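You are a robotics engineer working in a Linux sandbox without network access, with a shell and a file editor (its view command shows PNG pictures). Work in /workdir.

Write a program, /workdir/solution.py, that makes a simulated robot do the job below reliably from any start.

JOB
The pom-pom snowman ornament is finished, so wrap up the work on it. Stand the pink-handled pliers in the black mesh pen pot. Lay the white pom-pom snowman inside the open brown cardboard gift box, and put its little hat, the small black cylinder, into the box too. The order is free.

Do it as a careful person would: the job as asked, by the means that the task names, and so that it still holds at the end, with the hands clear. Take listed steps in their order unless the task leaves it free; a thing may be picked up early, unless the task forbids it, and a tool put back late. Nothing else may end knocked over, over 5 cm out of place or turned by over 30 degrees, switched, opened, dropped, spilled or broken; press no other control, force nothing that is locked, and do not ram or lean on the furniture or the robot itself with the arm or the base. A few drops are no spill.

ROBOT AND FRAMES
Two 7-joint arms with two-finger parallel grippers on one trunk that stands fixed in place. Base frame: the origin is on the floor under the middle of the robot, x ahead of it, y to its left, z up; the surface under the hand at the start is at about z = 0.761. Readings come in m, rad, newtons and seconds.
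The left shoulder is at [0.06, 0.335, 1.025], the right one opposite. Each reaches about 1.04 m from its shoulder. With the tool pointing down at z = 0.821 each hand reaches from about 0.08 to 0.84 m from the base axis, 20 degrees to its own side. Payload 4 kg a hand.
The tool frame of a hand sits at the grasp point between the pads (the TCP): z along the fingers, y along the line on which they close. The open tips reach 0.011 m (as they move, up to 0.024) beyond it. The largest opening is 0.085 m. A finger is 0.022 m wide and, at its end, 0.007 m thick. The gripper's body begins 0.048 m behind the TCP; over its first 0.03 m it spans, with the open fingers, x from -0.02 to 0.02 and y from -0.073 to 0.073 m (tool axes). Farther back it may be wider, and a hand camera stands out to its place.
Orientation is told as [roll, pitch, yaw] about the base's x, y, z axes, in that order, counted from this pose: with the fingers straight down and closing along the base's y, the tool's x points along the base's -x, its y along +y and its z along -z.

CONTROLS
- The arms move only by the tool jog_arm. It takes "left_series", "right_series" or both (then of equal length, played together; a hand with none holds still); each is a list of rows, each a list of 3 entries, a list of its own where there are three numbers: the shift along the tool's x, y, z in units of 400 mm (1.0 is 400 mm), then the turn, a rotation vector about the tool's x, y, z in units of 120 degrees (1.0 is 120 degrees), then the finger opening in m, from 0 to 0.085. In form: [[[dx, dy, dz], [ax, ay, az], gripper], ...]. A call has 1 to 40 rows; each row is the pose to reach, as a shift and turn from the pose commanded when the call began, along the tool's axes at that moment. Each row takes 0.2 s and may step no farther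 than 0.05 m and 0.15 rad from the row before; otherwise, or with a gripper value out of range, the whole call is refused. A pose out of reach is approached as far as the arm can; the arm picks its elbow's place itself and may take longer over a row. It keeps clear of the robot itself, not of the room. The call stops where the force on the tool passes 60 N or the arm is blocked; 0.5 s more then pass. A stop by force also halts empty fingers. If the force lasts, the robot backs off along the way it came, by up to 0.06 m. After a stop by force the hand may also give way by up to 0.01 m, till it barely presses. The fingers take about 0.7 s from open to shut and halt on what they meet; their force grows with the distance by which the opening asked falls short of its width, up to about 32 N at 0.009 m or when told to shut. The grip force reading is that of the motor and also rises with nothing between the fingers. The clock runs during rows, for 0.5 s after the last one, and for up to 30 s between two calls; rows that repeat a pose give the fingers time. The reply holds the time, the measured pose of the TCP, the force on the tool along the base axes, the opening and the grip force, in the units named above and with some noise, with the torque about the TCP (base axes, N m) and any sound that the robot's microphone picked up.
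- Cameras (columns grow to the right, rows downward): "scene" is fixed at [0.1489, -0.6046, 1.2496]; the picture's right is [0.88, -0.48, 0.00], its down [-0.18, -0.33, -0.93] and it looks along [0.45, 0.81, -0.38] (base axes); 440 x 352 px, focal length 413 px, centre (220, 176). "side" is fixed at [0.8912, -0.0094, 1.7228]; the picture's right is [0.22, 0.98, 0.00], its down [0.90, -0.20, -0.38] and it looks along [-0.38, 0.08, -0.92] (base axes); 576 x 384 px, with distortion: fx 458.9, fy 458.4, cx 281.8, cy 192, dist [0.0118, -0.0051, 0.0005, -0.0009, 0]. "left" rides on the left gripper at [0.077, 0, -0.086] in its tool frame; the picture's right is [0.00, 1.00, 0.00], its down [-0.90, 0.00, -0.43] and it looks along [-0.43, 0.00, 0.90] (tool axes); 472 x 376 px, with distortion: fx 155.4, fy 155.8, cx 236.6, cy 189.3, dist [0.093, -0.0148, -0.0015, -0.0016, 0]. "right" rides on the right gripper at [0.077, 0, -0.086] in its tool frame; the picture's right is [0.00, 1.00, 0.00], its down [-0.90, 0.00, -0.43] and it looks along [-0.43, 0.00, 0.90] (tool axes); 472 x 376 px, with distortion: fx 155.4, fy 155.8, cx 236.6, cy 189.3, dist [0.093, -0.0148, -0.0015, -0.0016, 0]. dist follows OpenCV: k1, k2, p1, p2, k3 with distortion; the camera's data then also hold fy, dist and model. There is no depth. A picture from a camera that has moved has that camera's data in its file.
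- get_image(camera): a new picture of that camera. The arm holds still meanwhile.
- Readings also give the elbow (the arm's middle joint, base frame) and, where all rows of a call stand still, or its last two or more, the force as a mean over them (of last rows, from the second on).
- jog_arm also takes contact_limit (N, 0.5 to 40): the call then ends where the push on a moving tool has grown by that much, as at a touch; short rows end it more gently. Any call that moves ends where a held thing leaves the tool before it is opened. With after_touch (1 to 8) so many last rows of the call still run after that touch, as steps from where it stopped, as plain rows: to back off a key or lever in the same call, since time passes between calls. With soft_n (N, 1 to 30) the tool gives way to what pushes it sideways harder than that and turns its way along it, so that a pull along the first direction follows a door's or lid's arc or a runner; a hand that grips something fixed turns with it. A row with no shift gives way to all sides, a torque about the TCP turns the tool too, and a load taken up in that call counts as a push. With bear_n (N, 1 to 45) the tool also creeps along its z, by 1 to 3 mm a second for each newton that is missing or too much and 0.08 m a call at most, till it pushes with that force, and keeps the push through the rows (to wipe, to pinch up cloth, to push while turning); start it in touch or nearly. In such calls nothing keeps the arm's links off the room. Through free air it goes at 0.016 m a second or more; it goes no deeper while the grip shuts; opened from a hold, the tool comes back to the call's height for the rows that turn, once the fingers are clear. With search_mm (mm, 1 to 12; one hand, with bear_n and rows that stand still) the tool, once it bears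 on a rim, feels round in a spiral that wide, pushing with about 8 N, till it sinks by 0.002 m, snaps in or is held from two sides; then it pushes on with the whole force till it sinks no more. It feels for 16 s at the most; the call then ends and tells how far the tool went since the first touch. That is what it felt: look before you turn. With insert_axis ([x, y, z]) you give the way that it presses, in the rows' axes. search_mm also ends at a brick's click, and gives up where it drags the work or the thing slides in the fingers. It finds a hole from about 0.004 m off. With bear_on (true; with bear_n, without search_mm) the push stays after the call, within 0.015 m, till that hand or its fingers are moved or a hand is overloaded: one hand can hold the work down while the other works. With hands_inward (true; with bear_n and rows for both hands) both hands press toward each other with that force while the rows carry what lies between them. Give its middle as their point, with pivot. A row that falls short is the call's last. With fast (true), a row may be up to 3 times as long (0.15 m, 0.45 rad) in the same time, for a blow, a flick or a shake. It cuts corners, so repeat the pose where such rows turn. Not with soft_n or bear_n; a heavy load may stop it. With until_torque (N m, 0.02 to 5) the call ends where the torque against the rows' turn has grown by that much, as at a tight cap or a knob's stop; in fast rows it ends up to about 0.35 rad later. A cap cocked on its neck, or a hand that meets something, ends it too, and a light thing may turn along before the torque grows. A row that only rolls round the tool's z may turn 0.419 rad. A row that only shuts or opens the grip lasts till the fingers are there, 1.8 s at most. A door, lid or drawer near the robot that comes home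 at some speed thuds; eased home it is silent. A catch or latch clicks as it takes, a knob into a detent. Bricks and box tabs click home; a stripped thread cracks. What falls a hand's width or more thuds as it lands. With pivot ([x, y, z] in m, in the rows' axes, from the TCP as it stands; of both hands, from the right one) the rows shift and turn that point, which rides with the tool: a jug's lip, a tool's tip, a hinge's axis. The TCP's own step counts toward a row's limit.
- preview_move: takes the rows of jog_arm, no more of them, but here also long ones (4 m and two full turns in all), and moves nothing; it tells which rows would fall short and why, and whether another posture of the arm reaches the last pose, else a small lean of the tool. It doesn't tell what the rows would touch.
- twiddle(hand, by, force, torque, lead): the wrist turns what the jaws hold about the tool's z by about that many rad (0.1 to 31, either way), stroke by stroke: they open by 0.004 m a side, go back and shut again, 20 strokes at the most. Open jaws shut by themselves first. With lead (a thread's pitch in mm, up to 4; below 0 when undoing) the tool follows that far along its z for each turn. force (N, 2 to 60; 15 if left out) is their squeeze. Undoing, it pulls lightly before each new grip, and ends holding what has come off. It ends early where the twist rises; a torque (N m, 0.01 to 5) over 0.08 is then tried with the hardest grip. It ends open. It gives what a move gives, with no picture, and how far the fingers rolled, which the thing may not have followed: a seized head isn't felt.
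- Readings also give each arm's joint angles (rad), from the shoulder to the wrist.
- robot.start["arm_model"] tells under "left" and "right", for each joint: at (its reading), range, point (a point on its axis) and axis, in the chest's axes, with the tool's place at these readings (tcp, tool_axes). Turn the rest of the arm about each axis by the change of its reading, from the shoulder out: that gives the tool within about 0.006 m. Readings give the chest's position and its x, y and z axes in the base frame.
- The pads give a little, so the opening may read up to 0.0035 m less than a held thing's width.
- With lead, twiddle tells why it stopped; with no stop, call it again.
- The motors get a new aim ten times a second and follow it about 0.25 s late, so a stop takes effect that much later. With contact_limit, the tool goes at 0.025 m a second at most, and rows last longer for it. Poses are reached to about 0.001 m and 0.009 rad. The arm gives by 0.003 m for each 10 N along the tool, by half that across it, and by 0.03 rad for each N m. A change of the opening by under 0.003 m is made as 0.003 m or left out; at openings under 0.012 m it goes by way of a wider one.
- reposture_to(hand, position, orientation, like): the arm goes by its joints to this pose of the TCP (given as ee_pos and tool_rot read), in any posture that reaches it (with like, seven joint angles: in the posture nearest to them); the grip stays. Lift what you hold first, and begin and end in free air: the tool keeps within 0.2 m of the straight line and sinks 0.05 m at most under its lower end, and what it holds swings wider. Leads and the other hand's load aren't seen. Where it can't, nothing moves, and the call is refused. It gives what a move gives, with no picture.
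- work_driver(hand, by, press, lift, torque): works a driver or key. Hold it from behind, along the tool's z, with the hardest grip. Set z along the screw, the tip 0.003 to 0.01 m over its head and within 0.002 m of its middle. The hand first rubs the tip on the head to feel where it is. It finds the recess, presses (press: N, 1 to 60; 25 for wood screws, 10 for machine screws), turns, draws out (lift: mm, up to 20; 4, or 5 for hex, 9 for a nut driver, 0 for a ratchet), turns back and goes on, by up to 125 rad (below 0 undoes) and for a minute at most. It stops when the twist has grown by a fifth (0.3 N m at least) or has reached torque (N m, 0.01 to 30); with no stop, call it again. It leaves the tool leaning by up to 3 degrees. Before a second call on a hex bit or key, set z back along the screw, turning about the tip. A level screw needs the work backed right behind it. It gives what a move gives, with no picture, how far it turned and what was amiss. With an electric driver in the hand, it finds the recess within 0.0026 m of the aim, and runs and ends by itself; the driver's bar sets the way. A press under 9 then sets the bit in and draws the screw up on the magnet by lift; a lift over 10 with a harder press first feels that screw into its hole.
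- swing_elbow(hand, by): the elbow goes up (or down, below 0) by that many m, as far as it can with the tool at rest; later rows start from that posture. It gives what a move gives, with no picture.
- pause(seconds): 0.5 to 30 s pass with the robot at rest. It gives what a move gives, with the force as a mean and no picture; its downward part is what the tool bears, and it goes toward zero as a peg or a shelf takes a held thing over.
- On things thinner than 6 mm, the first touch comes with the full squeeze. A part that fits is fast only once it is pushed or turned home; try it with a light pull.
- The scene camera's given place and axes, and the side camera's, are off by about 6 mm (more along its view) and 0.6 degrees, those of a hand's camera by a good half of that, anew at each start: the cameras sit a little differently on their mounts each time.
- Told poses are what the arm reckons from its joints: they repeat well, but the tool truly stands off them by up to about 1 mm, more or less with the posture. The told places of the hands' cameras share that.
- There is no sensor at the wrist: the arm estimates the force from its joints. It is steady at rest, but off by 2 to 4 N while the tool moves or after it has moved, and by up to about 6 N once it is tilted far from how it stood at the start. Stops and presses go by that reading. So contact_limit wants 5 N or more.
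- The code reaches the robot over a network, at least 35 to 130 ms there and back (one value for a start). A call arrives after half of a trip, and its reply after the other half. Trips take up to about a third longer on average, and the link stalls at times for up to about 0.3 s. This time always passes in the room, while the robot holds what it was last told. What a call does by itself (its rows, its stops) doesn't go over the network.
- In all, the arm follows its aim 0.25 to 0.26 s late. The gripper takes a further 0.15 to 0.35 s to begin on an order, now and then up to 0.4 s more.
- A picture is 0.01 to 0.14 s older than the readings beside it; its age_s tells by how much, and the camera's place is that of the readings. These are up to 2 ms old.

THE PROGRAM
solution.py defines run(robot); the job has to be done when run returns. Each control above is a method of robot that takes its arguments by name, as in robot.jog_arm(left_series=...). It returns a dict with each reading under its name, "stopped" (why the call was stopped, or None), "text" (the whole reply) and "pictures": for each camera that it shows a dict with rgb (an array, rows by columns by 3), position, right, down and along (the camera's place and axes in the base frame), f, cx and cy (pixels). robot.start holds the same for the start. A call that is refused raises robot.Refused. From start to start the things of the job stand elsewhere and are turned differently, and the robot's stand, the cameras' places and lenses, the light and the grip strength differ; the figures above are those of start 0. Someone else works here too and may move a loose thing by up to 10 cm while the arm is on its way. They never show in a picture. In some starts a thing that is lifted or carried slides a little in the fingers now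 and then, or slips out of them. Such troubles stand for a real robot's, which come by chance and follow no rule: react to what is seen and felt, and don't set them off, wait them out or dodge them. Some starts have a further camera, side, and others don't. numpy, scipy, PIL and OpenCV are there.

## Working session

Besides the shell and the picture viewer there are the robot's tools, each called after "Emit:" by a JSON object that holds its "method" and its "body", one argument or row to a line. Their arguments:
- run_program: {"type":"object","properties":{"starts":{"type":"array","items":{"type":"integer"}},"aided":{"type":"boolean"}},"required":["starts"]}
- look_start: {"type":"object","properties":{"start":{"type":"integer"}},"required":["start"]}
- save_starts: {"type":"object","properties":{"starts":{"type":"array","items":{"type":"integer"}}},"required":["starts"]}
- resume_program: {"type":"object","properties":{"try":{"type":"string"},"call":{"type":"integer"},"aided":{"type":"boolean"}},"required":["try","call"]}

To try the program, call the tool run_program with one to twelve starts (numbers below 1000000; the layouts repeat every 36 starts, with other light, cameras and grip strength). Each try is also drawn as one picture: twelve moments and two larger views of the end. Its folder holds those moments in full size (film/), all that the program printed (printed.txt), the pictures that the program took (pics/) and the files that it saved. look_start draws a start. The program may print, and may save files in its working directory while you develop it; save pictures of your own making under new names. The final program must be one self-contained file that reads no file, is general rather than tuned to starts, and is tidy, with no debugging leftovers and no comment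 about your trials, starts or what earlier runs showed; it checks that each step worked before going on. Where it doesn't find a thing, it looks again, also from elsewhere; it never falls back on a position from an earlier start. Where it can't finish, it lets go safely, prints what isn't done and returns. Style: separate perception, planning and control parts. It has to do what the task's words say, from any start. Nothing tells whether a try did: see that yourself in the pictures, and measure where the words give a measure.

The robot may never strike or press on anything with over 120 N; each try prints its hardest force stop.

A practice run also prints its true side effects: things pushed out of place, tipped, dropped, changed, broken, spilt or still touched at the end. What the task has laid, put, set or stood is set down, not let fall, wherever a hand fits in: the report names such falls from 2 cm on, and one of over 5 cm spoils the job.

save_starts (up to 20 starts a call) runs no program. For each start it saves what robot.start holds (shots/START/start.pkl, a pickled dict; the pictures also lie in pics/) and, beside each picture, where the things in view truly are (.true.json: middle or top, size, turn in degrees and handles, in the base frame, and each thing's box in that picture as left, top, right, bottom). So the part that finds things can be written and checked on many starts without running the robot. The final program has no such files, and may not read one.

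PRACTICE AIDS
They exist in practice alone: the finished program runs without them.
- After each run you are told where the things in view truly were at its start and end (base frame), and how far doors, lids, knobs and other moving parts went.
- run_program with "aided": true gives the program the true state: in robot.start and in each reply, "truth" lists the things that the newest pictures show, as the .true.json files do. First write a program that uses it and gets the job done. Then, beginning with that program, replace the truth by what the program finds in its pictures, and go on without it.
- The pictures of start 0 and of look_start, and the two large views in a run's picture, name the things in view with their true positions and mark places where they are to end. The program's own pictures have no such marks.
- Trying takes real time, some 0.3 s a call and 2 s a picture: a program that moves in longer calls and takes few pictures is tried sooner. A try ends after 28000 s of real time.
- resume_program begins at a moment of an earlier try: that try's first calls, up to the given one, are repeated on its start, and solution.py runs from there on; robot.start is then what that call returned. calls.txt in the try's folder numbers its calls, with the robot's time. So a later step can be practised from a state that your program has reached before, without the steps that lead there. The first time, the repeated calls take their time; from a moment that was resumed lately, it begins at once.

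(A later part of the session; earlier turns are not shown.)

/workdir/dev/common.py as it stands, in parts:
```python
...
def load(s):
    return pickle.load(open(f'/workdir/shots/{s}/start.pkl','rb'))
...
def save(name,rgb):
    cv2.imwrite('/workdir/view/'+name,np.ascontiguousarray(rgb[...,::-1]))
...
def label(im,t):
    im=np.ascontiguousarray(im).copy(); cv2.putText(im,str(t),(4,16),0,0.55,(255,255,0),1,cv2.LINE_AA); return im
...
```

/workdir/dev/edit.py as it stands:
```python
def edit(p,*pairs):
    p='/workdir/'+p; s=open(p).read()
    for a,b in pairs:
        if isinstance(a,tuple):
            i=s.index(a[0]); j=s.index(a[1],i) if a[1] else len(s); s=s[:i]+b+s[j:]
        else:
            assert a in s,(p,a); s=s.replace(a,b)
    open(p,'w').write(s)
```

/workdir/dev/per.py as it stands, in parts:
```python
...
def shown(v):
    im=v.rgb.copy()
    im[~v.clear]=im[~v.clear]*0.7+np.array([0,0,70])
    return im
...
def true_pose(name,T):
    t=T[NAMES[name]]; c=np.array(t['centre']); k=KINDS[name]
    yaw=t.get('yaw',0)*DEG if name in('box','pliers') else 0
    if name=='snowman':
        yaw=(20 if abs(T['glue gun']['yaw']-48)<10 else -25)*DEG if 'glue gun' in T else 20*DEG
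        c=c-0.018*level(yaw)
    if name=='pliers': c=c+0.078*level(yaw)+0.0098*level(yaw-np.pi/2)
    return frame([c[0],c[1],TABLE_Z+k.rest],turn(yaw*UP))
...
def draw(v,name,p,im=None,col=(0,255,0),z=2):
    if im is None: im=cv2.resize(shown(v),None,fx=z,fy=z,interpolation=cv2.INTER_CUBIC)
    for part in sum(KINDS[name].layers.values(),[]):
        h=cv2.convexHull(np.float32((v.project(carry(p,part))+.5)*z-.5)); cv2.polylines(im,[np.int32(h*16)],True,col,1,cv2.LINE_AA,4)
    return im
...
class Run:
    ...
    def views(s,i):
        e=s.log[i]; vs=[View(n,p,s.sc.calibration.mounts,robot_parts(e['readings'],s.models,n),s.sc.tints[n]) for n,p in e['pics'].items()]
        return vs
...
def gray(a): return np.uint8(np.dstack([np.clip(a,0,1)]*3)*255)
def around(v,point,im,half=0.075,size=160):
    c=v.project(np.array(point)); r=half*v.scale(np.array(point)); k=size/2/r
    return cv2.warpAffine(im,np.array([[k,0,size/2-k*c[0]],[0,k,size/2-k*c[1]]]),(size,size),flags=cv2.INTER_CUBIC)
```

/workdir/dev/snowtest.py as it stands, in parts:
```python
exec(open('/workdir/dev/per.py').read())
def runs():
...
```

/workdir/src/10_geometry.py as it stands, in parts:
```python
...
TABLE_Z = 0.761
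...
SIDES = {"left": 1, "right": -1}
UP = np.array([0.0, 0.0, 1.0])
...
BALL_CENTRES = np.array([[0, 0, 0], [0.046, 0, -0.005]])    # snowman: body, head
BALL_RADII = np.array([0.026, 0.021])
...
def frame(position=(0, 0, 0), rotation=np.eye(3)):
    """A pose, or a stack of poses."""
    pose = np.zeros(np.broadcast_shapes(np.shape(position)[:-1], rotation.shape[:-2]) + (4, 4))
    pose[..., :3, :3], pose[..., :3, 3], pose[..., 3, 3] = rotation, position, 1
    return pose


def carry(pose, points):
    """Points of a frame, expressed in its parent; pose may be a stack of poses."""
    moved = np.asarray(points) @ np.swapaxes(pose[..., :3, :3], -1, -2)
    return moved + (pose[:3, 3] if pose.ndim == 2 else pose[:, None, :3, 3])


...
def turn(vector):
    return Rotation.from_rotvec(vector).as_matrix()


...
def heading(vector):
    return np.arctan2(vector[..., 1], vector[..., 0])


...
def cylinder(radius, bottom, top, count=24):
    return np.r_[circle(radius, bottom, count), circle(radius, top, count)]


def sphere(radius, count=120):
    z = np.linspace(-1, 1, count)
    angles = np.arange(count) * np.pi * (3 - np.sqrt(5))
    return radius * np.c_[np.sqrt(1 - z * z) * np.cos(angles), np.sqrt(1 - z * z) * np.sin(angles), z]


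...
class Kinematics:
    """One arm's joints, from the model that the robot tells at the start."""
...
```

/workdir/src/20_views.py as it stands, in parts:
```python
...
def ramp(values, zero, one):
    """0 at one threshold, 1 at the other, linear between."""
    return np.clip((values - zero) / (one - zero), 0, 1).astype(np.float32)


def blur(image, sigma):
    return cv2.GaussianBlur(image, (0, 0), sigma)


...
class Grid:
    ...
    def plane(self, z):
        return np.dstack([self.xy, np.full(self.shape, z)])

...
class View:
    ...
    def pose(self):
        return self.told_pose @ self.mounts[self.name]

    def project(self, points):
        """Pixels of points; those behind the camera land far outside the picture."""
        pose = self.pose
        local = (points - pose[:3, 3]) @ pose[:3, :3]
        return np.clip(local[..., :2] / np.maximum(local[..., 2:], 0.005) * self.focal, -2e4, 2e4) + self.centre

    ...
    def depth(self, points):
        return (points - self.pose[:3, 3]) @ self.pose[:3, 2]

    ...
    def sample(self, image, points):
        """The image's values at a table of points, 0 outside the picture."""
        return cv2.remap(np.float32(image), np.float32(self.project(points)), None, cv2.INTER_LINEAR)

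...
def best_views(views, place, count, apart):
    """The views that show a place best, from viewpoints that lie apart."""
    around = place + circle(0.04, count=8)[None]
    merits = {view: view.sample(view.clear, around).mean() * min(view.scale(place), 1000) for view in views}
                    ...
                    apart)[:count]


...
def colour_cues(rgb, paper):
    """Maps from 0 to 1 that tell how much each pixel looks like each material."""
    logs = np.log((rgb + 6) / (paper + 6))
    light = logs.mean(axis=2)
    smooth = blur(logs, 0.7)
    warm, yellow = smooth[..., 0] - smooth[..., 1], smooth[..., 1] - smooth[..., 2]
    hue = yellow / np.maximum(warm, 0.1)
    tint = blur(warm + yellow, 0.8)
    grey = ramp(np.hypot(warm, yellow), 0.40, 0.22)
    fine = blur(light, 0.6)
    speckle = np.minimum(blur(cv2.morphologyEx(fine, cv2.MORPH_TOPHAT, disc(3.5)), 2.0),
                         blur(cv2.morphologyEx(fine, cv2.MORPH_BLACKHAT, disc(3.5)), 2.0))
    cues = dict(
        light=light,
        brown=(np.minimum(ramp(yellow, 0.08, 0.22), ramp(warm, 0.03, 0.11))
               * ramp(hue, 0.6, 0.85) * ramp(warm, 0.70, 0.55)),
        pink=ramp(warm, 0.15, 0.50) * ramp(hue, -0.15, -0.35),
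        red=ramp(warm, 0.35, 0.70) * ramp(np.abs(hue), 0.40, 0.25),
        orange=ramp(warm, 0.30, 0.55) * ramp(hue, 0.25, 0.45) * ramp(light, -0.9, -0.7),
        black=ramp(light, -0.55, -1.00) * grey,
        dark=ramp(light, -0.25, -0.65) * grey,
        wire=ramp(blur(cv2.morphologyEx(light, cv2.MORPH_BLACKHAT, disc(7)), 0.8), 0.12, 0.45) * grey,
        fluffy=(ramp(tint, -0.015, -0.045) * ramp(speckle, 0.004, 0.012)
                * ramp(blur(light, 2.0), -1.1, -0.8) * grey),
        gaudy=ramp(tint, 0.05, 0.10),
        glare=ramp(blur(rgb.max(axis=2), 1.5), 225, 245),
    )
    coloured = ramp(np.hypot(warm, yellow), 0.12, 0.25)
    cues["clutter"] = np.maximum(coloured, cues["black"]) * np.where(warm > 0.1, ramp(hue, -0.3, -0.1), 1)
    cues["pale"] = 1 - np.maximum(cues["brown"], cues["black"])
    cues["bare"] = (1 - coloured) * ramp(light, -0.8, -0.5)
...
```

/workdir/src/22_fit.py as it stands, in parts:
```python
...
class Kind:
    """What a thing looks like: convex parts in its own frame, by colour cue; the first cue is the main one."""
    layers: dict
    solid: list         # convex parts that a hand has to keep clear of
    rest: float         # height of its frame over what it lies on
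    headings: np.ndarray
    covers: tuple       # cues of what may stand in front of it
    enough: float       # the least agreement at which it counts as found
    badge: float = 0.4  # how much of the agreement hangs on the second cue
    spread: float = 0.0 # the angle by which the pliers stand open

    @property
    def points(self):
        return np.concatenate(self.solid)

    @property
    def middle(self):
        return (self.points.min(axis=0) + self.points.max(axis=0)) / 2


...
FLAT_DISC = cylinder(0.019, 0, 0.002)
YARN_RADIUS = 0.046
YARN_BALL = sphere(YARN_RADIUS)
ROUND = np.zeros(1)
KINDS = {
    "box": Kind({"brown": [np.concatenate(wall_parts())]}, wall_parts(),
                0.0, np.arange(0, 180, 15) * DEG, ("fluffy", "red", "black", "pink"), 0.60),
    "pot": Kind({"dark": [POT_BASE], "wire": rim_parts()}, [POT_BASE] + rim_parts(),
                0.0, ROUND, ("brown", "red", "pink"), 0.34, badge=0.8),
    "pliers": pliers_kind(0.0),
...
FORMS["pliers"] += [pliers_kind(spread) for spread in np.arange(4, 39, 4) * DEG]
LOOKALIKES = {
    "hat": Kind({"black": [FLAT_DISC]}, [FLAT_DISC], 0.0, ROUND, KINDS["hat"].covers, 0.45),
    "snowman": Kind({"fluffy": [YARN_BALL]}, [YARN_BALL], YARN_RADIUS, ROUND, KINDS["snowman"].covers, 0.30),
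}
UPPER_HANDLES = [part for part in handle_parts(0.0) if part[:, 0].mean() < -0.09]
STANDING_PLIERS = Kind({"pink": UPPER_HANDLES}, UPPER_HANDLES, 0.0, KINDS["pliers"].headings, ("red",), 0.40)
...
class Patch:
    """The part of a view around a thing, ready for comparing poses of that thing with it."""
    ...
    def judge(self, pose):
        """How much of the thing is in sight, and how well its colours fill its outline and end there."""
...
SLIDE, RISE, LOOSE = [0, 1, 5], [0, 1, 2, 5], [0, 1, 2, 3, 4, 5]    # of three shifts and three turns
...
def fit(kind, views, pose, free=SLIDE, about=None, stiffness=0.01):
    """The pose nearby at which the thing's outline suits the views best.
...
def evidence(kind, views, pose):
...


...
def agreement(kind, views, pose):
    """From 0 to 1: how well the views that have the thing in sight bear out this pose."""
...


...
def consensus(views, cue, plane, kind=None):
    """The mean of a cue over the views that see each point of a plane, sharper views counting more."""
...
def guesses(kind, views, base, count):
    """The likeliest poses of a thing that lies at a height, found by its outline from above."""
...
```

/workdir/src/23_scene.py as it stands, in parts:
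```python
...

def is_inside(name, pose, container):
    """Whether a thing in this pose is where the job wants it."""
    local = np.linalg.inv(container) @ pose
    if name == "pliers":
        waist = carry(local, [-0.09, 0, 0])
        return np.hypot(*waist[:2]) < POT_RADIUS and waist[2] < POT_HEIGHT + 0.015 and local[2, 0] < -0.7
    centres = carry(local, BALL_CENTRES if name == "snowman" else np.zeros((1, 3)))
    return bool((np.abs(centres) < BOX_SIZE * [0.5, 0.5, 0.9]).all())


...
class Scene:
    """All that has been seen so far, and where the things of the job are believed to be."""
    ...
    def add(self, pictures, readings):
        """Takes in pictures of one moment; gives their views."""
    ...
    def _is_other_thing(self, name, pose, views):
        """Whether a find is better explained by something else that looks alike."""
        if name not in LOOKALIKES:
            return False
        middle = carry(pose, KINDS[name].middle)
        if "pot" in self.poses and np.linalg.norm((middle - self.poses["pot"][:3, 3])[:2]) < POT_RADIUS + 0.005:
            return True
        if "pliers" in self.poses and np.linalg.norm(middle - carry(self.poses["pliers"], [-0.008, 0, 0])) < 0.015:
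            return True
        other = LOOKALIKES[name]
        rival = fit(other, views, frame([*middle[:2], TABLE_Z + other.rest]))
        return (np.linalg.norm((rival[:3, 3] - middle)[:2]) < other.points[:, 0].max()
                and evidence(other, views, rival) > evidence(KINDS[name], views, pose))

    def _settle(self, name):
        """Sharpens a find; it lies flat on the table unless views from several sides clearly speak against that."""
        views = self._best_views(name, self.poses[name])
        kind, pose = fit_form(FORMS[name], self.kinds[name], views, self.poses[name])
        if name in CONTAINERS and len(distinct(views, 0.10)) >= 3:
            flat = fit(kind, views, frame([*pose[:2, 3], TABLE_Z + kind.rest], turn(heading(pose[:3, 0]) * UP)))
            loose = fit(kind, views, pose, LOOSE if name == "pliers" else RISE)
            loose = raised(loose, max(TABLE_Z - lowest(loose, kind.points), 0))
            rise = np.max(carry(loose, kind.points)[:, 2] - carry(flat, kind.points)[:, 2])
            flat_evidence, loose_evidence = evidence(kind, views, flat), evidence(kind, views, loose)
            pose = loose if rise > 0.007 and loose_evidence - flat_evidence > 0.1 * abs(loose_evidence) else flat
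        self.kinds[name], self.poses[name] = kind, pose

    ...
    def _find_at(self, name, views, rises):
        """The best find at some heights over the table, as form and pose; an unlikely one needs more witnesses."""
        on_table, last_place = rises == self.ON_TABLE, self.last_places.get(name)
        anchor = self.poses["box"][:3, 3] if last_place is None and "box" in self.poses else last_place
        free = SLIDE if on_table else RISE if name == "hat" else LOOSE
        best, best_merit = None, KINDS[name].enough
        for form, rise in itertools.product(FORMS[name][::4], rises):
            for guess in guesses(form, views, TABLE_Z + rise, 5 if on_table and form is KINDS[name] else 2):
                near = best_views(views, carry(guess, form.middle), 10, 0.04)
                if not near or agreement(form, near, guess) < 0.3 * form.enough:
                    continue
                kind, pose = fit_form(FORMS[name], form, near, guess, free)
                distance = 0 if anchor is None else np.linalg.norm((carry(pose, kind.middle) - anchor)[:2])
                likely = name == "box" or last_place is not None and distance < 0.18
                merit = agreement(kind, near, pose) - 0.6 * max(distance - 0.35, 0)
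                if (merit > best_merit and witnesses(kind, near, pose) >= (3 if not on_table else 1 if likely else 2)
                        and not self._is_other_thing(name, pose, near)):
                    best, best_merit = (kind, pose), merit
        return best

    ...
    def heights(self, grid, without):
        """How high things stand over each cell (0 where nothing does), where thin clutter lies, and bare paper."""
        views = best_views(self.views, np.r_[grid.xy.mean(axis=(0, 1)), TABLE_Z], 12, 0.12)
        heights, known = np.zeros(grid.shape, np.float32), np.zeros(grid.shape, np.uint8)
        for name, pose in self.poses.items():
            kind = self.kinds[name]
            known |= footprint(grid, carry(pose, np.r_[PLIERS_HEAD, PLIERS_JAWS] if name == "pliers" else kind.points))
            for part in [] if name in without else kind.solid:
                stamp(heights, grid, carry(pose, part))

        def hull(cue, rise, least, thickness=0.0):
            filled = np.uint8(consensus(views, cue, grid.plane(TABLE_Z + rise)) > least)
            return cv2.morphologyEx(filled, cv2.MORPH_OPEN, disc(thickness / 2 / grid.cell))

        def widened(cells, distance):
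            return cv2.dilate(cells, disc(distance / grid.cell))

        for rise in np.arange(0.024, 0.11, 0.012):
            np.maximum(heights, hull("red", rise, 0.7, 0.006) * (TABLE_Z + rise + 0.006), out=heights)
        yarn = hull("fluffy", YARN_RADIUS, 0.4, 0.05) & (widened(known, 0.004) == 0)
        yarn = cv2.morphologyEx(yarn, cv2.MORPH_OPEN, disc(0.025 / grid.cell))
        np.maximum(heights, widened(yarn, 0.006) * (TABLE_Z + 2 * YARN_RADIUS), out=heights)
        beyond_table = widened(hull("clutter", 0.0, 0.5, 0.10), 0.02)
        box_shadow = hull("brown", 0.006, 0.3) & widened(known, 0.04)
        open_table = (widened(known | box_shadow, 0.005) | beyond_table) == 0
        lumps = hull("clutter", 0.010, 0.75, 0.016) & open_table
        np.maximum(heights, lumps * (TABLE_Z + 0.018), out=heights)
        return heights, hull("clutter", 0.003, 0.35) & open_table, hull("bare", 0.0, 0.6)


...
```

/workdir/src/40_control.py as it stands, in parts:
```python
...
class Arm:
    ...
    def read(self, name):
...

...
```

```bash
cd /workdir && python - <<'E'
import pickle
L=pickle.load(open('/workdir/runs/015_start9/log.pkl','rb'))
for k,v in L['log'][20]['truth'].items():
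    if 'arch' in k or 'maker' in k: print(k,v)
E
python - <<'E'
import sys; sys.path.insert(0,'/workdir/dev')
from edit import edit
edit('/workdir/src/20_views.py',
(('        fluffy=(ramp(tint','        gaudy='),'''        fluffy=(np.maximum(ramp(tint, -0.015, -0.045) * ramp(speckle, 0.008, 0.022),
                           ramp(tint, 0.15, 0.08) * ramp(speckle, 0.035, 0.060))
                * ramp(blur(light, 2.0), -1.1, -0.8) * grey),
'''))
edit('/workdir/src/22_fit.py',
(('LOOKALIKES = {','UPPER_HANDLES ='),'''LOOKALIKES = {name: [Kind({cue: [part]}, [part], -part[:, 2].min(), ROUND, KINDS[name].covers, 0.0) for part in parts]
              for name, cue, parts in (("hat", "black", [FLAT_DISC]), ("snowman", "fluffy", [YARN_BALL, WINDER]))}
'''),
('YARN_RADIUS = 0.046\n','WINDER = cylinder(0.026, 0, 0.012)\nYARN_RADIUS = 0.046\n'))
edit('/workdir/src/23_scene.py',
(('        other = LOOKALIKES[name]\n','    def _settle'),'''        for other in LOOKALIKES[name]:
            rival = fit(other, views, frame([*pose[:2, 3], TABLE_Z + other.rest]))
            if (np.linalg.norm((rival[:3, 3] - middle)[:2]) < max(other.points[:, 0].max(), 0.03)
                    and evidence(other, views, rival) > evidence(KINDS[name], views, pose)):
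                return True
        return False

'''))
E
(time python dev/snowtest.py) 2>&1 | sort > /tmp/new.txt; cat /tmp/new.txt
```

```text
grey second winding arch {'name': 'grey second winding arch', 'centre': [0.778, 0.194, 0.769], 'moves': 'turns', 'axis': [0.0, 0.0, -1.0], 'pivot': [0.782, 0.215, 0.77], 'now': 0.0, 'shut_open': [0.0, 120.0]}
pom-pom maker {'name': 'pom-pom maker', 'centre': [0.84, 0.216, 0.771], 'size': [0.056, 0.03, 0.02], 'yaw': -115.0, 'tilt': 0, 'foot_top_z': [0.761, 0.78]}
grey first winding arch {'name': 'grey first winding arch', 'centre': [0.803, 0.204, 0.769], 'moves': 'turns', 'axis': [0.0, 0.0, -1.0], 'pivot': [0.8, 0.183, 0.77], 'now': -0.0, 'shut_open': [0.0, 120.0]}
brown second winding arch {'name': 'brown second winding arch', 'centre': [0.826, 0.225, 0.769], 'moves': 'turns', 'axis': [0.0, 0.0, -1.0], 'pivot': [0.85, 0.238, 0.77], 'now': -0.0, 'shut_open': [0.0, 120.0]}
brown first winding arch {'name': 'brown first winding arch', 'centre': [0.854, 0.207, 0.769], 'moves': 'turns', 'axis': [0.0, 0.0, -1.0], 'pivot': [0.83, 0.194, 0.77], 'now': 0.0, 'shut_open': [0.0, 120.0]}

010_start13 err [ 1.2 -0.2  2.6] z 0 agree 0.69 | yarn cover 1.00 extra 0.00 false 0 
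010_start14 err [3.7 0.2 0.2] z 0 agree 0.66 | yarn cover 1.00 extra 0.06 false 0  | FALSE [633. 264. 787.] agree 0.53
010_start18 err [-0.2 -1.8  1.9] z 0 agree 0.68 | yarn cover 1.00 extra 0.11 false 0  | FALSE [920. 163. 787.] agree 0.63
010_start34 err [ 4.  -0.5  0.3] z 0 agree 0.65 | yarn cover 1.00 extra 0.33 false 159 [636. 537.] | FALSE [634. 262. 787.] agree 0.52
011_start1 err [ 2.7 -0.7 -0.7] z 0 agree 0.64 | yarn cover 1.00 extra 0.11 false 0  | FALSE [626. 266. 787.] agree 0.45
011_start18 err [-0.  -1.7  2.8] z 0 agree 0.67 | yarn cover 1.00 extra 0.09 false 0  | FALSE [920. 163. 787.] agree 0.63
011_start2 err [ 2.3 -0.6  1.1] z 0 agree 0.70 | yarn cover 1.00 extra 0.09 false 2 [916. 462.] | FALSE [883. 205. 787.] agree 0.51
011_start33 err [ 0.5 -2.3  3.6] z 0 agree 0.63 | yarn cover 1.00 extra 0.00 false 0  | FALSE [878. 133. 787.] agree 0.46
011_start34 err [ 3.2 -0.9  0.8] z 0 agree 0.65 | yarn cover 1.00 extra 0.27 false 150 [637. 537.] | FALSE [633. 263. 787.] agree 0.52
011_start5 err [ 2.7 -2.2  3.5] z 0 agree 0.69 | yarn cover 1.00 extra 0.01 false 0 
014_start10 err [ 3.2 -1.4  3.1] z 0 agree 0.66 | yarn cover 1.00 extra 0.02 false 0  | FALSE [919. 242. 787.] agree 0.54
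014_start2 err [ 2.3 -1.1  1.3] z 0 agree 0.69 | yarn cover 1.00 extra 0.08 false 0  | FALSE [884. 206. 787.] agree 0.54
014_start3 err [ 2.9 -2.3  4.4] z 0 agree 0.70 | yarn cover 1.00 extra 0.20 false 0  | FALSE [580. 317. 787.] agree 0.54
014_start33 err [ 0.6 -2.3  3.3] z 0 agree 0.62 | yarn cover 1.00 extra 0.00 false 0  | FALSE [878. 134. 787.] agree 0.46
014_start4 err [-0.5 -1.1  0.5] z 0 agree 0.45 | yarn cover 1.00 extra 0.11 false 51 [889. 472.] | FALSE [813. 194. 787.] agree 0.53
014_start6 err [ 0.4 -1.1  2.9] z 0 agree 0.66 | yarn cover 1.00 extra 0.07 false 0  | FALSE [885. 270. 787.] agree 0.64
014_start7 err [ 5.1 -3.   2.2] z 0 agree 0.61 | yarn cover 1.00 extra 0.22 false 0 
014_start8 err [ 0.9 -2.   1.1] z 0 agree 0.59 | yarn cover 1.00 extra 0.15 false 0 
015_start11 err [ 1.6 -3.   1.2] z 0 agree 0.61 | yarn cover 1.00 extra 0.12 false 0  | FALSE [629. 267. 787.] agree 0.52
015_start12 err [-1.7 -1.8  2.3] z 0 agree 0.53 | yarn cover 1.00 extra 0.01 false 0  | FALSE [814. 196. 787.] agree 0.51
015_start15 err [ 1.7 -1.7  4. ] z 0 agree 0.63 | yarn cover 1.00 extra 0.18 false 0  | FALSE [847. 233. 787.] agree 0.49
015_start16 err [-0.5 -0.4  0.3] z 0 agree 0.65 | yarn cover 0.66 extra 0.00 false 0  | FALSE [848. 231. 787.] agree 0.55
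015_start17 err [ 1.  -2.1  3.4] z 0 agree 0.69 | yarn cover 1.00 extra 0.19 false 0  | FALSE [881. 269. 787.] agree 0.55
015_start19 err [-3.1 -0.5  3.8] z 0 agree 0.51 | yarn cover 1.00 extra 0.00 false 0 
015_start20 err [-0.7 -1.2  0.6] z 0 agree 0.51 | yarn cover 1.00 extra 0.06 false 9 [896. 474.]
015_start21 err [ 3.5 -3.1  4.7] z 0 agree 0.63 | yarn cover 1.00 extra 0.11 false 0 
015_start22 err [ 1.5 -2.4  7. ] z 19 agree 0.62 | yarn cover 0.99 extra 0.00 false 0 
015_start23 err [ 1.2 -0.9  3.3] z 0 agree 0.67 | yarn cover 1.00 extra 0.03 false 207 [938.   0.]
015_start25 err [ 3.7 -2.8  3.4] z 0 agree 0.71 | yarn cover 1.00 extra 0.12 false 0  | FALSE [912. 161. 787.] agree 0.59
015_start9 err [107.2 421.5  40.1] z 0 agree 0.54 | yarn cover 1.00 extra 0.19 false 231 [ 514. -126.] | FALSE [815. 199. 787.] agree 0.54
real	2m44.358s
sys	0m1.480s
user	5m16.965sTraceback (most recent call last):
  File "<stdin>", line 3, in <module>
  File "/workdir/dev/edit.py", line 2, in edit
    p='/workdir/'+p; s=open(p).read()
                       ~~~~^^^
FileNotFoundError: [Errno 2] No such file or directory: '/workdir//workdir/src/20_views.py'
```

```bash
cd /workdir && python - <<'E' &&
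import sys; sys.path.insert(0,'/workdir/dev')
from edit import edit
edit('src/20_views.py',
(('        fluffy=(ramp(tint','        gaudy='),'''        fluffy=(np.maximum(ramp(tint, -0.015, -0.045) * ramp(speckle, 0.008, 0.022),
                           ramp(tint, 0.15, 0.08) * ramp(speckle, 0.035, 0.060))
                * ramp(blur(light, 2.0), -1.1, -0.8) * grey),
'''))
edit('src/22_fit.py',
(('LOOKALIKES = {','UPPER_HANDLES ='),'''LOOKALIKES = {name: [Kind({cue: [part]}, [part], -part[:, 2].min(), ROUND, KINDS[name].covers, 0.0) for part in parts]
              for name, cue, parts in (("hat", "black", [FLAT_DISC]), ("snowman", "fluffy", [YARN_BALL, WINDER]))}
'''),
('YARN_RADIUS = 0.046\n','WINDER = cylinder(0.025, 0, 0.016)\nYARN_RADIUS = 0.046\n'))
edit('src/23_scene.py',
(('        other = LOOKALIKES[name]\n','    def _settle'),'''        for other in LOOKALIKES[name]:
            rival = fit(other, views, frame([*pose[:2, 3], TABLE_Z + other.rest]))
            if (np.linalg.norm((rival[:3, 3] - pose[:3, 3])[:2]) < other.points[:, 0].max()
                    and evidence(other, views, rival) > evidence(KINDS[name], views, pose)):
                return True
        return False

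'''))
E
(time python dev/snowtest.py) 2>&1 | sort > /tmp/new.txt; cat /tmp/new.txt
```

```text
010_start13 err [ 2.1 -0.1  3.9] z 0 agree 0.72 | yarn cover 1.00 extra 0.00 false 0 
010_start14 err [ 3.6 -1.   0.2] z 0 agree 0.72 | yarn cover 1.00 extra 0.01 false 0  | FALSE [631. 263. 787.] agree 0.53
010_start18 err [ 0.9 -1.7  2.6] z 0 agree 0.78 | yarn cover 1.00 extra 0.02 false 0 
010_start34 err [ 5.  -1.2 -2.6] z 0 agree 0.76 | yarn cover 1.00 extra 0.04 false 68 [640. 540.] | FALSE [633. 263. 787.] agree 0.48
011_start1 err [ 4.  -1.  -3.1] z 0 agree 0.71 | yarn cover 1.00 extra 0.06 false 1 [542. 536.] | FALSE [627. 268. 787.] agree 0.44
011_start18 err [ 1.3 -1.2  2.8] z 0 agree 0.79 | yarn cover 1.00 extra 0.00 false 0 
011_start2 err [ 3.2 -0.4 -0.2] z 0 agree 0.78 | yarn cover 1.00 extra 0.00 false 0 
011_start33 err [ 1.4 -2.2  3. ] z 0 agree 0.68 | yarn cover 1.00 extra 0.00 false 0  | FALSE [881. 133. 787.] agree 0.46
011_start34 err [ 4.6 -1.8 -0.8] z 0 agree 0.76 | yarn cover 1.00 extra 0.04 false 66 [642. 540.] | FALSE [633. 264. 787.] agree 0.48
011_start5 err [ 3.1 -2.1  3.1] z 0 agree 0.79 | yarn cover 0.85 extra 0.00 false 0 
014_start10 err [ 4.4 -1.   2.4] z 0 agree 0.76 | yarn cover 0.87 extra 0.00 false 0  | FALSE [919. 244. 787.] agree 0.52
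014_start2 err [ 2.9 -1.2  0.9] z 0 agree 0.77 | yarn cover 1.00 extra 0.00 false 0 
014_start3 err [ 2.9 -0.9  0. ] z 0 agree 0.77 | yarn cover 0.96 extra 0.04 false 0  | FALSE [580. 316. 787.] agree 0.57
014_start33 err [ 1.  -2.1  2.9] z 0 agree 0.68 | yarn cover 1.00 extra 0.00 false 0  | FALSE [881. 134. 787.] agree 0.46
014_start4 err [ 2.  -1.1  1. ] z 0 agree 0.62 | yarn cover 1.00 extra 0.03 false 76 [925. 447.]
014_start6 err [ 1.7 -0.9  3. ] z 0 agree 0.75 | yarn cover 1.00 extra 0.00 false 0  | FALSE [885. 271. 787.] agree 0.49
014_start7 err [ 5.9 -2.8  1. ] z 0 agree 0.74 | yarn cover 1.00 extra 0.00 false 0  | FALSE [587. 311. 787.] agree 0.51
014_start8 err [ 2.2 -1.6 -0.8] z 0 agree 0.74 | yarn cover 0.98 extra 0.07 false 0 
015_start11 err [ 2.3 -3.1 -0.6] z 0 agree 0.71 | yarn cover 1.00 extra 0.05 false 0  | FALSE [629. 267. 787.] agree 0.49
015_start12 err [-0.2 -2.6  2.6] z 0 agree 0.64 | yarn cover 1.00 extra 0.00 false 49 [936. 440.]
015_start15 err [ 2.4 -1.5  2.6] z 0 agree 0.71 | yarn cover 1.00 extra 0.22 false 0  | FALSE [846. 232. 787.] agree 0.54
015_start16 err [-0.2 -1.4  1.4] z 0 agree 0.69 | yarn cover 0.00 extra 0.00 false 0 
015_start17 err [ 2.3 -2.1  2.9] z 0 agree 0.79 | yarn cover 1.00 extra 0.07 false 0  | FALSE [881. 269. 787.] agree 0.56
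015_start19 err [0.3 0.5 3. ] z 0 agree 0.68 | yarn cover 0.68 extra 0.00 false 0 
015_start20 err [-0.2 -0.5  1.3] z 0 agree 0.66 | yarn cover 1.00 extra 0.01 false 73 [933. 441.] | FALSE [1079.   62.  787.] agree 0.33
015_start21 err [ 4.3 -2.8  5. ] z 0 agree 0.72 | yarn cover 1.00 extra 0.04 false 0 
015_start22 err [ 2.  -2.1  7.6] z 16 agree 0.72 | yarn cover 0.66 extra 0.00 false 0 
015_start23 err [ 1.9 -1.8  3.2] z 0 agree 0.81 | yarn cover 1.00 extra 0.00 false 0 
015_start25 err [ 4.  -2.6  1.6] z 0 agree 0.83 | yarn cover 1.00 extra 0.09 false 0  | FALSE [913. 163. 787.] agree 0.56
015_start9 err [-1.  -2.6  3.9] z 0 agree 0.53 | yarn cover 1.00 extra 0.10 false 234 [893. 135.] | FALSE [813. 198. 787.] agree 0.53
real	2m44.110s
sys	0m1.004s
user	5m16.620s
```

```bash
cd /workdir && cat > /tmp/a.py <<'E'
exec(open('/workdir/dev/per.py').read())
rows=[]
for name in ('015_start16','015_start19','015_start22','015_start9'):
    R=Run(name); pt=R.log[4 if len(R.log)>4 else 0]['truth']['yarn ball']['centre']; a=[];b=[]
    for i in range(5):
        for v in R.views(i):
            if v.depth(np.array(pt))<0.03: continue
            c=v.project(np.array(pt))
            if not(0<c[0]<v.shape[1] and 0<c[1]<v.shape[0]): continue
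            if i in (2,4) and v.name in('scene','side'): continue
            a.append(label(around(v,pt,shown(v),0.09,120),f'{i} {v.name}')); b.append(around(v,pt,gray(v.cue('fluffy')),0.09,120))
    n=8
    for l in (a,b):
        l=l[:n]+[np.zeros((120,120,3),np.uint8)]*(n-len(l[:n])); rows.append(np.hstack(l))
save('a.png',np.vstack(rows))
E
python /tmp/a.py
```

```text
(no output)
```

View /workdir/view/a.png

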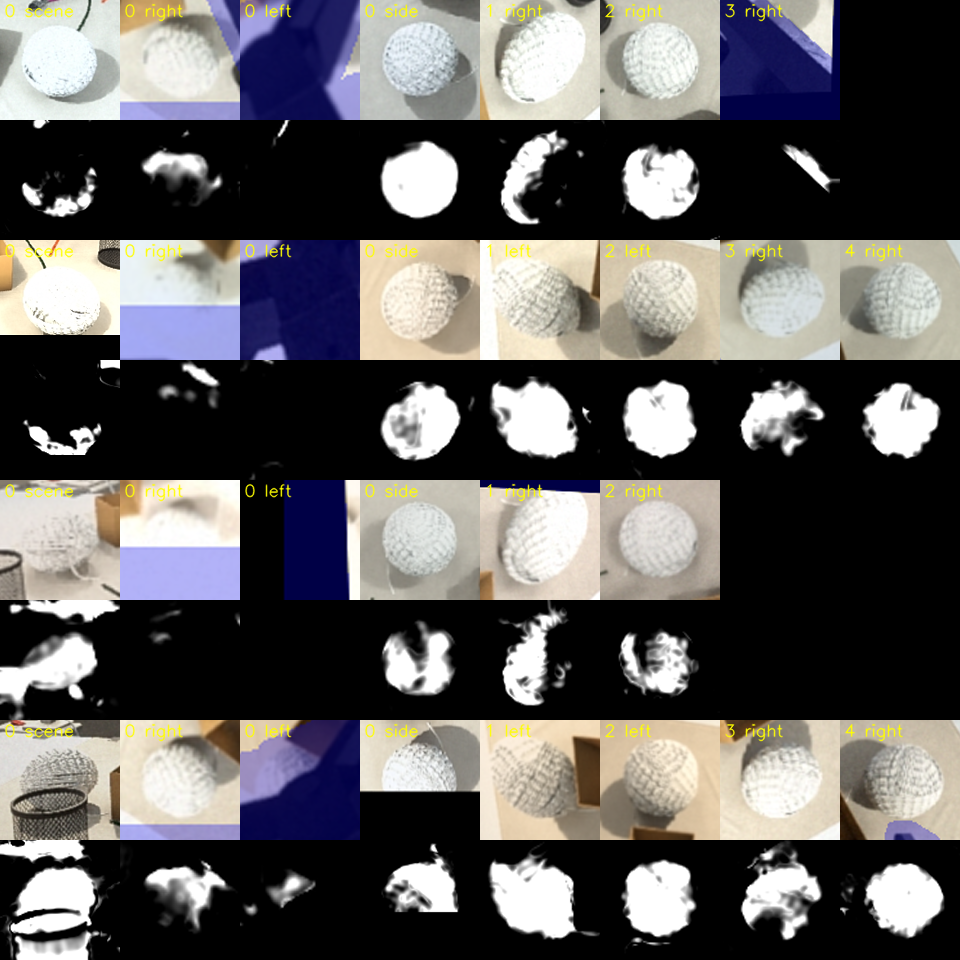

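```bash
cd /workdir && python - <<'E' &&
import sys; sys.path.insert(0,'/workdir/dev')
from edit import edit
edit('src/20_views.py',
(('        fluffy=(np.maximum','        gaudy='),'''        woolly=white * cool * ramp(speckle, 0.004, 0.012),
        fluffy=white * np.maximum(cool * ramp(speckle, 0.008, 0.022),
                                  ramp(tint, 0.15, 0.08) * ramp(speckle, 0.035, 0.060)),
'''),
('    fine = blur(light, 0.6)\n','    white, cool = grey * ramp(blur(light, 2.0), -1.1, -0.8), ramp(tint, -0.015, -0.045)\n    fine = blur(light, 0.6)\n'))
edit('src/22_fit.py',
(('LOOKALIKES = {','UPPER_HANDLES ='),'''BLACK_DISC = Kind({"black": [FLAT_DISC]}, [FLAT_DISC], 0.0, ROUND, KINDS["hat"].covers)
YARN = Kind({"woolly": [YARN_BALL]}, [YARN_BALL], YARN_RADIUS, ROUND, ("brown", "red", "glare"))
POM_POM_MAKERS = Kind({"fluffy": [GREY_RING], "gaudy": [ORANGE_RING]}, [GREY_RING, ORANGE_RING],
                      0.0, KINDS["snowman"].headings, ("glare",))
LOOKALIKES = {"hat": [BLACK_DISC], "snowman": [YARN, POM_POM_MAKERS]}
'''),
('WINDER = cylinder(0.025, 0, 0.016)\n','GREY_RING, ORANGE_RING = cylinder(0.024, 0, 0.016), cylinder(0.028, 0, 0.019) + [0.053, 0, 0]\n'),
(('    enough: float ','\n    @property\n    def points'),'''    enough: float = 0.5     # the least agreement at which it counts as found
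    badge: float = 0.4      # how much of the agreement hangs on the second cue
    spread: float = 0.0     # the angle by which the pliers stand open
'''),
('    solid: list         #','    solid: list             #'),('    rest: float         #','    rest: float             #'),('    covers: tuple       #','    covers: tuple           #'))
edit('src/23_scene.py',
(('        for other in LOOKALIKES[name]:\n','                    and evidence(other'),'''        for other in LOOKALIKES[name]:
            rival = fit(other, views, on_table(other, pose))
            if (np.linalg.norm((rival[:3, 3] - pose[:3, 3])[:2]) < other.points[:, 1].max()
'''),
('flat = fit(kind, views, frame([*pose[:2, 3], TABLE_Z + kind.rest], turn(heading(pose[:3, 0]) * UP)))','flat = fit(kind, views, on_table(kind, pose))'),
('def is_inside(name','''def on_table(kind, pose):
    """The nearest pose in which a thing lies flat on the table."""
    return frame([*pose[:2, 3], TABLE_Z + kind.rest], turn(heading(pose[:3, 0]) * UP))


def is_inside(name'''),
('        on_table, last_place = rises','        low, last_place = rises'),
('free = SLIDE if on_table else','free = SLIDE if low else'),('5 if on_table and form','5 if low and form'),('(3 if not on_table else','(3 if not low else'),
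('def hull(cue, rise, least, thickness=0.0):\n            filled = np.uint8(consensus(views, cue, grid.plane(TABLE_Z + rise)) > least)','def hull(cue, rise, least, thickness=0.0, kind=None):\n            filled = np.uint8(consensus(views, cue, grid.plane(TABLE_Z + rise), kind) > least)'),
('hull("fluffy", YARN_RADIUS, 0.4, 0.05)','hull("woolly", YARN_RADIUS, 0.45, 0.05, YARN)'))
E
(time python dev/snowtest.py) 2>&1 | sort > /tmp/new.txt; cat /tmp/new.txt
```

```text
010_start13 err [ 2.1 -0.1  3.9] z 0 agree 0.72 | yarn cover 1.00 extra 0.01 false 0 
010_start14 err [ 133.2  446.8 -136.1] z 0 agree 0.53 | yarn cover 1.00 extra 0.06 false 0  | FALSE [631. 263. 787.] agree 0.53
010_start18 err [  40.6    3.7 -171.3] z 0 agree 0.47 | yarn cover 1.00 extra 0.15 false 0 
010_start34 err [  44.    -2.  -179.1] z 0 agree 0.46 | yarn cover 1.00 extra 0.23 false 149 [639. 537.] | FALSE [633. 263. 787.] agree 0.48
011_start1 err [ 4.  -1.  -3.1] z 0 agree 0.71 | yarn cover 1.00 extra 0.09 false 0  | FALSE [627. 268. 787.] agree 0.44
011_start18 err [  40.8    4.3 -170.4] z 0 agree 0.47 | yarn cover 1.00 extra 0.15 false 0 
011_start2 err [ 3.2 -0.4 -0.2] z 0 agree 0.78 | yarn cover 1.00 extra 0.05 false 0 
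011_start33 err [ 1.4 -2.2  3. ] z 0 agree 0.68 | yarn cover 1.00 extra 0.01 false 0  | FALSE [881. 133. 787.] agree 0.46
011_start34 err [  44.1   -0.2 -174.4] z 0 agree 0.47 | yarn cover 1.00 extra 0.22 false 136 [642. 537.] | FALSE [633. 264. 787.] agree 0.48
011_start5 err [ 3.1 -2.1  3.1] z 0 agree 0.79 | yarn cover 1.00 extra 0.01 false 0 
014_start10 err [ 4.4 -1.   2.4] z 0 agree 0.76 | yarn cover 1.00 extra 0.03 false 0  | FALSE [919. 244. 787.] agree 0.52
014_start2 err [ 2.9 -1.2  0.9] z 0 agree 0.77 | yarn cover 1.00 extra 0.06 false 0 
014_start3 err [ 2.9 -0.9  0. ] z 0 agree 0.77 | yarn cover 1.00 extra 0.54 false 46 [915. 105.] | FALSE [580. 316. 787.] agree 0.57
014_start33 err [ 1.  -2.1  2.9] z 0 agree 0.68 | yarn cover 1.00 extra 0.02 false 0  | FALSE [881. 134. 787.] agree 0.46
014_start4 err [  40.7    0.6 -178.9] z 0 agree 0.41 | yarn cover 1.00 extra 0.11 false 31 [891. 473.]
014_start6 err [ 1.7 -0.9  3. ] z 0 agree 0.75 | yarn cover 1.00 extra 0.08 false 0  | FALSE [885. 271. 787.] agree 0.49
014_start7 err [ 5.9 -2.8  1. ] z 0 agree 0.74 | yarn cover 1.00 extra 0.10 false 0  | FALSE [587. 311. 787.] agree 0.51
014_start8 err [ 2.2 -1.6 -0.8] z 0 agree 0.74 | yarn cover 1.00 extra 0.16 false 0 
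015_start11 err [ 2.3 -3.1 -0.6] z 0 agree 0.71 | yarn cover 1.00 extra 0.12 false 0  | FALSE [629. 267. 787.] agree 0.49
015_start12 err [-0.2 -2.6  2.6] z 0 agree 0.64 | yarn cover 1.00 extra 0.01 false 0 
015_start15 err [ 2.4 -1.5  2.6] z 0 agree 0.71 | yarn cover 1.00 extra 0.12 false 0  | FALSE [846. 232. 787.] agree 0.54
015_start16 err [-0.2 -1.4  1.4] z 0 agree 0.69 | yarn cover 1.00 extra 0.10 false 0 
015_start17 err [ 2.3 -2.1  2.9] z 0 agree 0.79 | yarn cover 1.00 extra 0.18 false 0  | FALSE [881. 269. 787.] agree 0.56
015_start19 err [0.3 0.5 3. ] z 0 agree 0.68 | yarn cover 1.00 extra 0.23 false 0 
015_start20 err [-0.2 -0.5  1.3] z 0 agree 0.66 | yarn cover 1.00 extra 0.14 false 0  | FALSE [1079.   62.  787.] agree 0.33
015_start21 err [ 4.3 -2.8  5. ] z 0 agree 0.72 | yarn cover 1.00 extra 0.09 false 0 
015_start22 err [ 2.  -2.1  7.6] z 16 agree 0.72 | yarn cover 1.00 extra 0.03 false 0 
015_start23 err [ 1.9 -1.8  3.2] z 0 agree 0.81 | yarn cover 1.00 extra 0.01 false 207 [938.   0.]
015_start25 err [ 4.  -2.6  1.6] z 0 agree 0.83 | yarn cover 1.00 extra 0.12 false 0  | FALSE [913. 163. 787.] agree 0.56
015_start9 err [-1.  -2.6  3.9] z 0 agree 0.53 | yarn cover 1.00 extra 0.22 false 0  | FALSE [813. 198. 787.] agree 0.53
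real	3m0.267s
sys	0m0.968s
user	5m45.499s
```

```bash
cd /workdir && cat > /tmp/mk.py <<'E'
# caches scenes after the survey, with the true and the false snowman fits
exec(open('/workdir/dev/per.py').read())
def scene(name):
    L=pickle.load(open(f'/workdir/runs/{name}/log.pkl','rb')); st=L['start']; log=L['log']
    sc=Scene(log[0]['pics'],{k:Kinematics(st,k) for k in SIDES})
    for i,e in enumerate(log):
        if i>0 and 'survey' not in e['tag']: break
        sc.add(e['pics'],e['readings']); T=e['truth']
    for e in log[:12]: T={**e['truth'],**T}
    return sc,T
def cands(sc,T):
    k=KINDS['snowman']; out=[]
    for g in guesses(k,sc.views,TABLE_Z,6):
        near=best_views(sc.views,carry(g,k.middle),10,0.04); p=fit(k,near,g); out.append((agreement(k,near,p),p,near))
    return sorted(out,key=lambda c:-c[0])
E
cat > /tmp/a.py <<'E'
exec(open('/tmp/mk.py').read())
rows=[]
for name in ('015_start25','014_start3','015_start9','010_start14'):
    sc,T=scene(name); m=np.array(T['pom-pom maker']['centre']); k=KINDS['snowman']
    a,p,near=next(c for c in cands(sc,T) if np.linalg.norm(c[1][:2,3]-m[:2])<0.1)
    r=fit(POM_POM_MAKERS,near,on_table(POM_POM_MAKERS,p))
    print(name,a,evidence(k,near,p),evidence(POM_POM_MAKERS,near,r),(r-p)[:2,3]*1e3,[np.round(Patch(v,k,p).judge(p),2).tolist() for v in near])
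    pt=carry(p,k.middle); a=[around(v,pt,draw(v,'snowman',p,z=1),0.08,130) for v in near]; b=[around(v,pt,np.uint8(np.dstack([v.cue('gaudy'),v.cue('fluffy'),v.cue('orange')])*255),0.08,130) for v in near]
    for l in (a,b): rows.append(np.hstack(l[:9]+[np.zeros((130,130,3),np.uint8)]*(9-len(l[:9]))))
save('a.png',np.vstack(rows))
E
python /tmp/a.py
```

```text
015_start25 0.6157736945120205 817.74396 2510.0698 [2.2 6.9] [[0.62, 0.63], [0.53, 0.59], [0.43, 0.86], [0.46, 0.85], [0.61, 0.46], [0.47, 0.68], [0.03, 0.23]]
014_start3 0.6102253285191527 865.0266 2536.0903 [-1.2  2.4] [[0.67, 0.55], [0.39, 0.59], [0.45, 0.76], [0.4, 0.83], [0.45, 0.87], [0.06, 0.8]]
015_start9 0.574512787890857 160.76195 2367.609 [-1.   3.8] [[0.62, 0.55], [0.45, 0.59], [0.43, 0.63], [0.38, 0.8], [0.3, 0.95], [0.09, 0.0], [0.33, 0.73]]
010_start14 0.6195641435282233 631.735 2418.3357 [-1.2  3.9] [[0.61, 0.66], [0.47, 0.69], [0.45, 0.74], [0.6, 0.46], [0.47, 0.79], [0.41, 0.78]]
```

View /workdir/view/a.png

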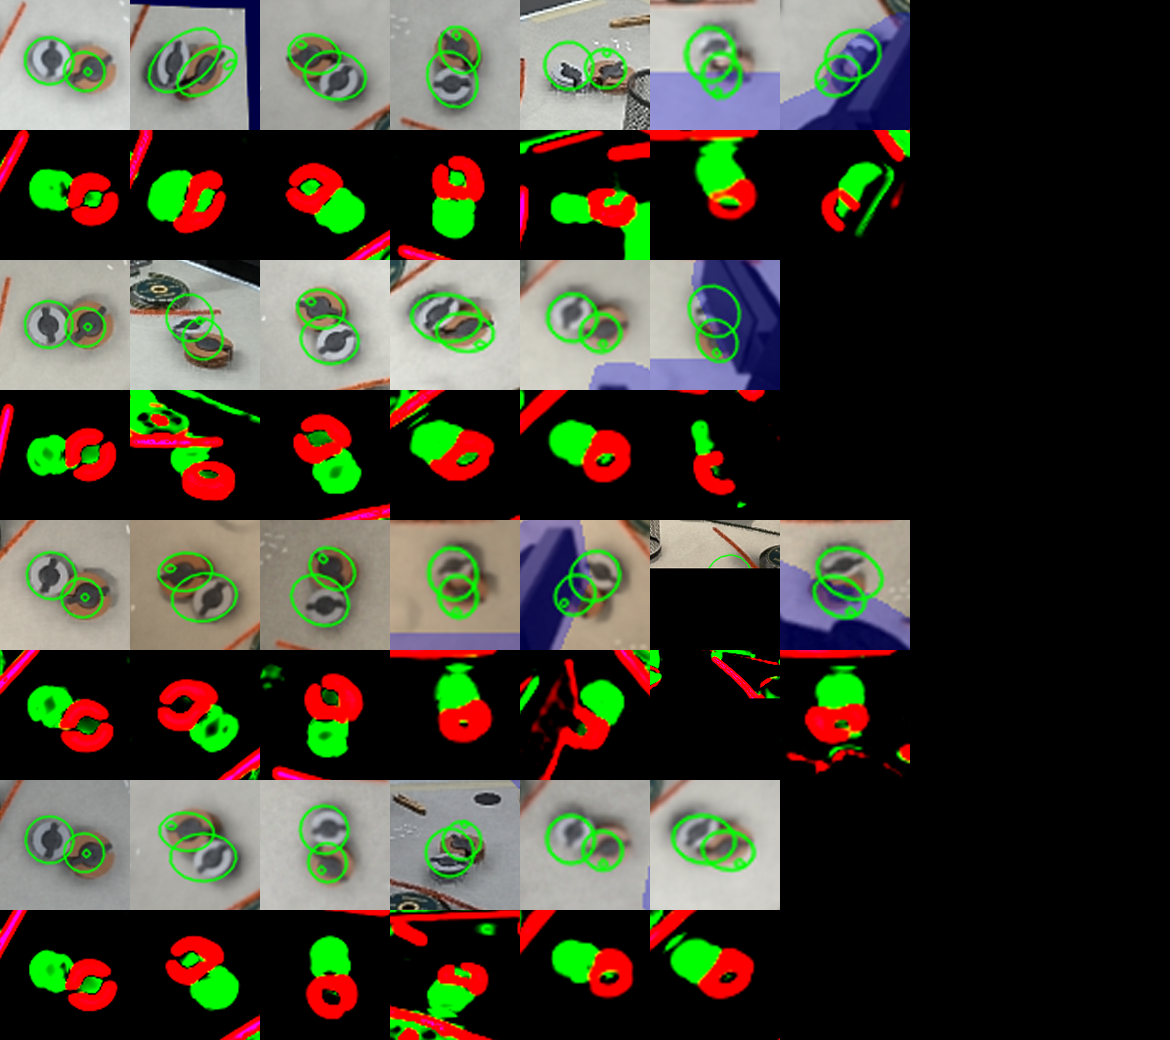

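```bash
cd /workdir && cat > /tmp/a.py <<'E'
exec(open('/tmp/mk.py').read())
from multiprocessing import Pool
def runs():
    return [p.split('/')[3] for p in sorted(glob.glob('/workdir/runs/0[1-9][0-9]_*/log.pkl')) if not p.split('/')[3].startswith(('012','013'))]
def one(name):
    sc,T=scene(name); k=KINDS['snowman']; tp=true_pose('snowman',T); out=[]
    for a,p,near in cands(sc,T):
        if a<0.3: continue
        d=np.linalg.norm((carry(p,k.middle)-carry(tp,k.middle))[:2]); good=d<0.02 and p[:3,0]@tp[:3,0]>0.8
        what='true' if good else 'flip' if d<0.05 else 'maker' if np.linalg.norm(p[:2,3]-T['pom-pom maker']['centre'][:2])<0.1 else 'yarn' if np.linalg.norm(p[:2,3]-T['yarn ball']['centre'][:2])<0.1 else 'pot' if np.linalg.norm(p[:2,3]-T['pen pot']['centre'][:2])<0.08 else 'other'
        J=np.array([Patch(v,k,p).judge(p) for v in near]); fills=[]
        for c,r in zip(carry(p,BALL_CENTRES),BALL_RADII):
            pts=(c+sphere(r*0.8))[None]
            F=[(v.sample(v.cue('fluffy')*v.clear,pts).mean(),v.sample(v.clear,pts).mean()) for v in near]
            fills.append((max(f for f,_ in F),consensus(near,'fluffy',pts).mean()))
        out.append((name,what,a,J[:,0].max(),(J[:,0]*J[:,1]).max(),*np.min(fills,axis=0),np.rint(p[:2,3]*1e3).tolist()))
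    return out
with Pool(2) as P: R=sum(P.map(one,runs(),1),[])
np.set_printoptions(precision=2)
for w in ('true','flip','maker','yarn','pot','other'):
    A=np.array([r[2:7] for r in R if r[1]==w])
    if len(A): print(w,len(A),'min',A.min(0),'med',np.median(A,0),'max',A.max(0))
for r in R:
    if r[1]=='other': print(r[0],np.array(r[2:7]),r[7])
E
time python /tmp/a.py
```

```text
multiprocessing.pool.RemoteTraceback: 
"""
Traceback (most recent call last):
  File "/tmp/a.py", line 10, in one
    what='true' if good else 'flip' if d<0.05 else 'maker' if np.linalg.norm(p[:2,3]-T['pom-pom maker']['centre'][:2])<0.1 else 'yarn' if np.linalg.norm(p[:2,3]-T['yarn ball']['centre'][:2])<0.1 else 'pot' if np.linalg.norm(p[:2,3]-T['pen pot']['centre'][:2])<0.08 else 'other'
                                                                                     ~^^^^^^^^^^^^^^^^^
KeyError: 'pom-pom maker'
"""

The above exception was the direct cause of the following exception:

Traceback (most recent call last):
  File "/tmp/a.py", line 18, in <module>
    with Pool(2) as P: R=sum(P.map(one,runs(),1),[])
                             ~~~~~^^^^^^^^^^^^^^
KeyError: 'pom-pom maker'

real	0m41.578s
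user	1m18.580s
sys	0m1.606s
```

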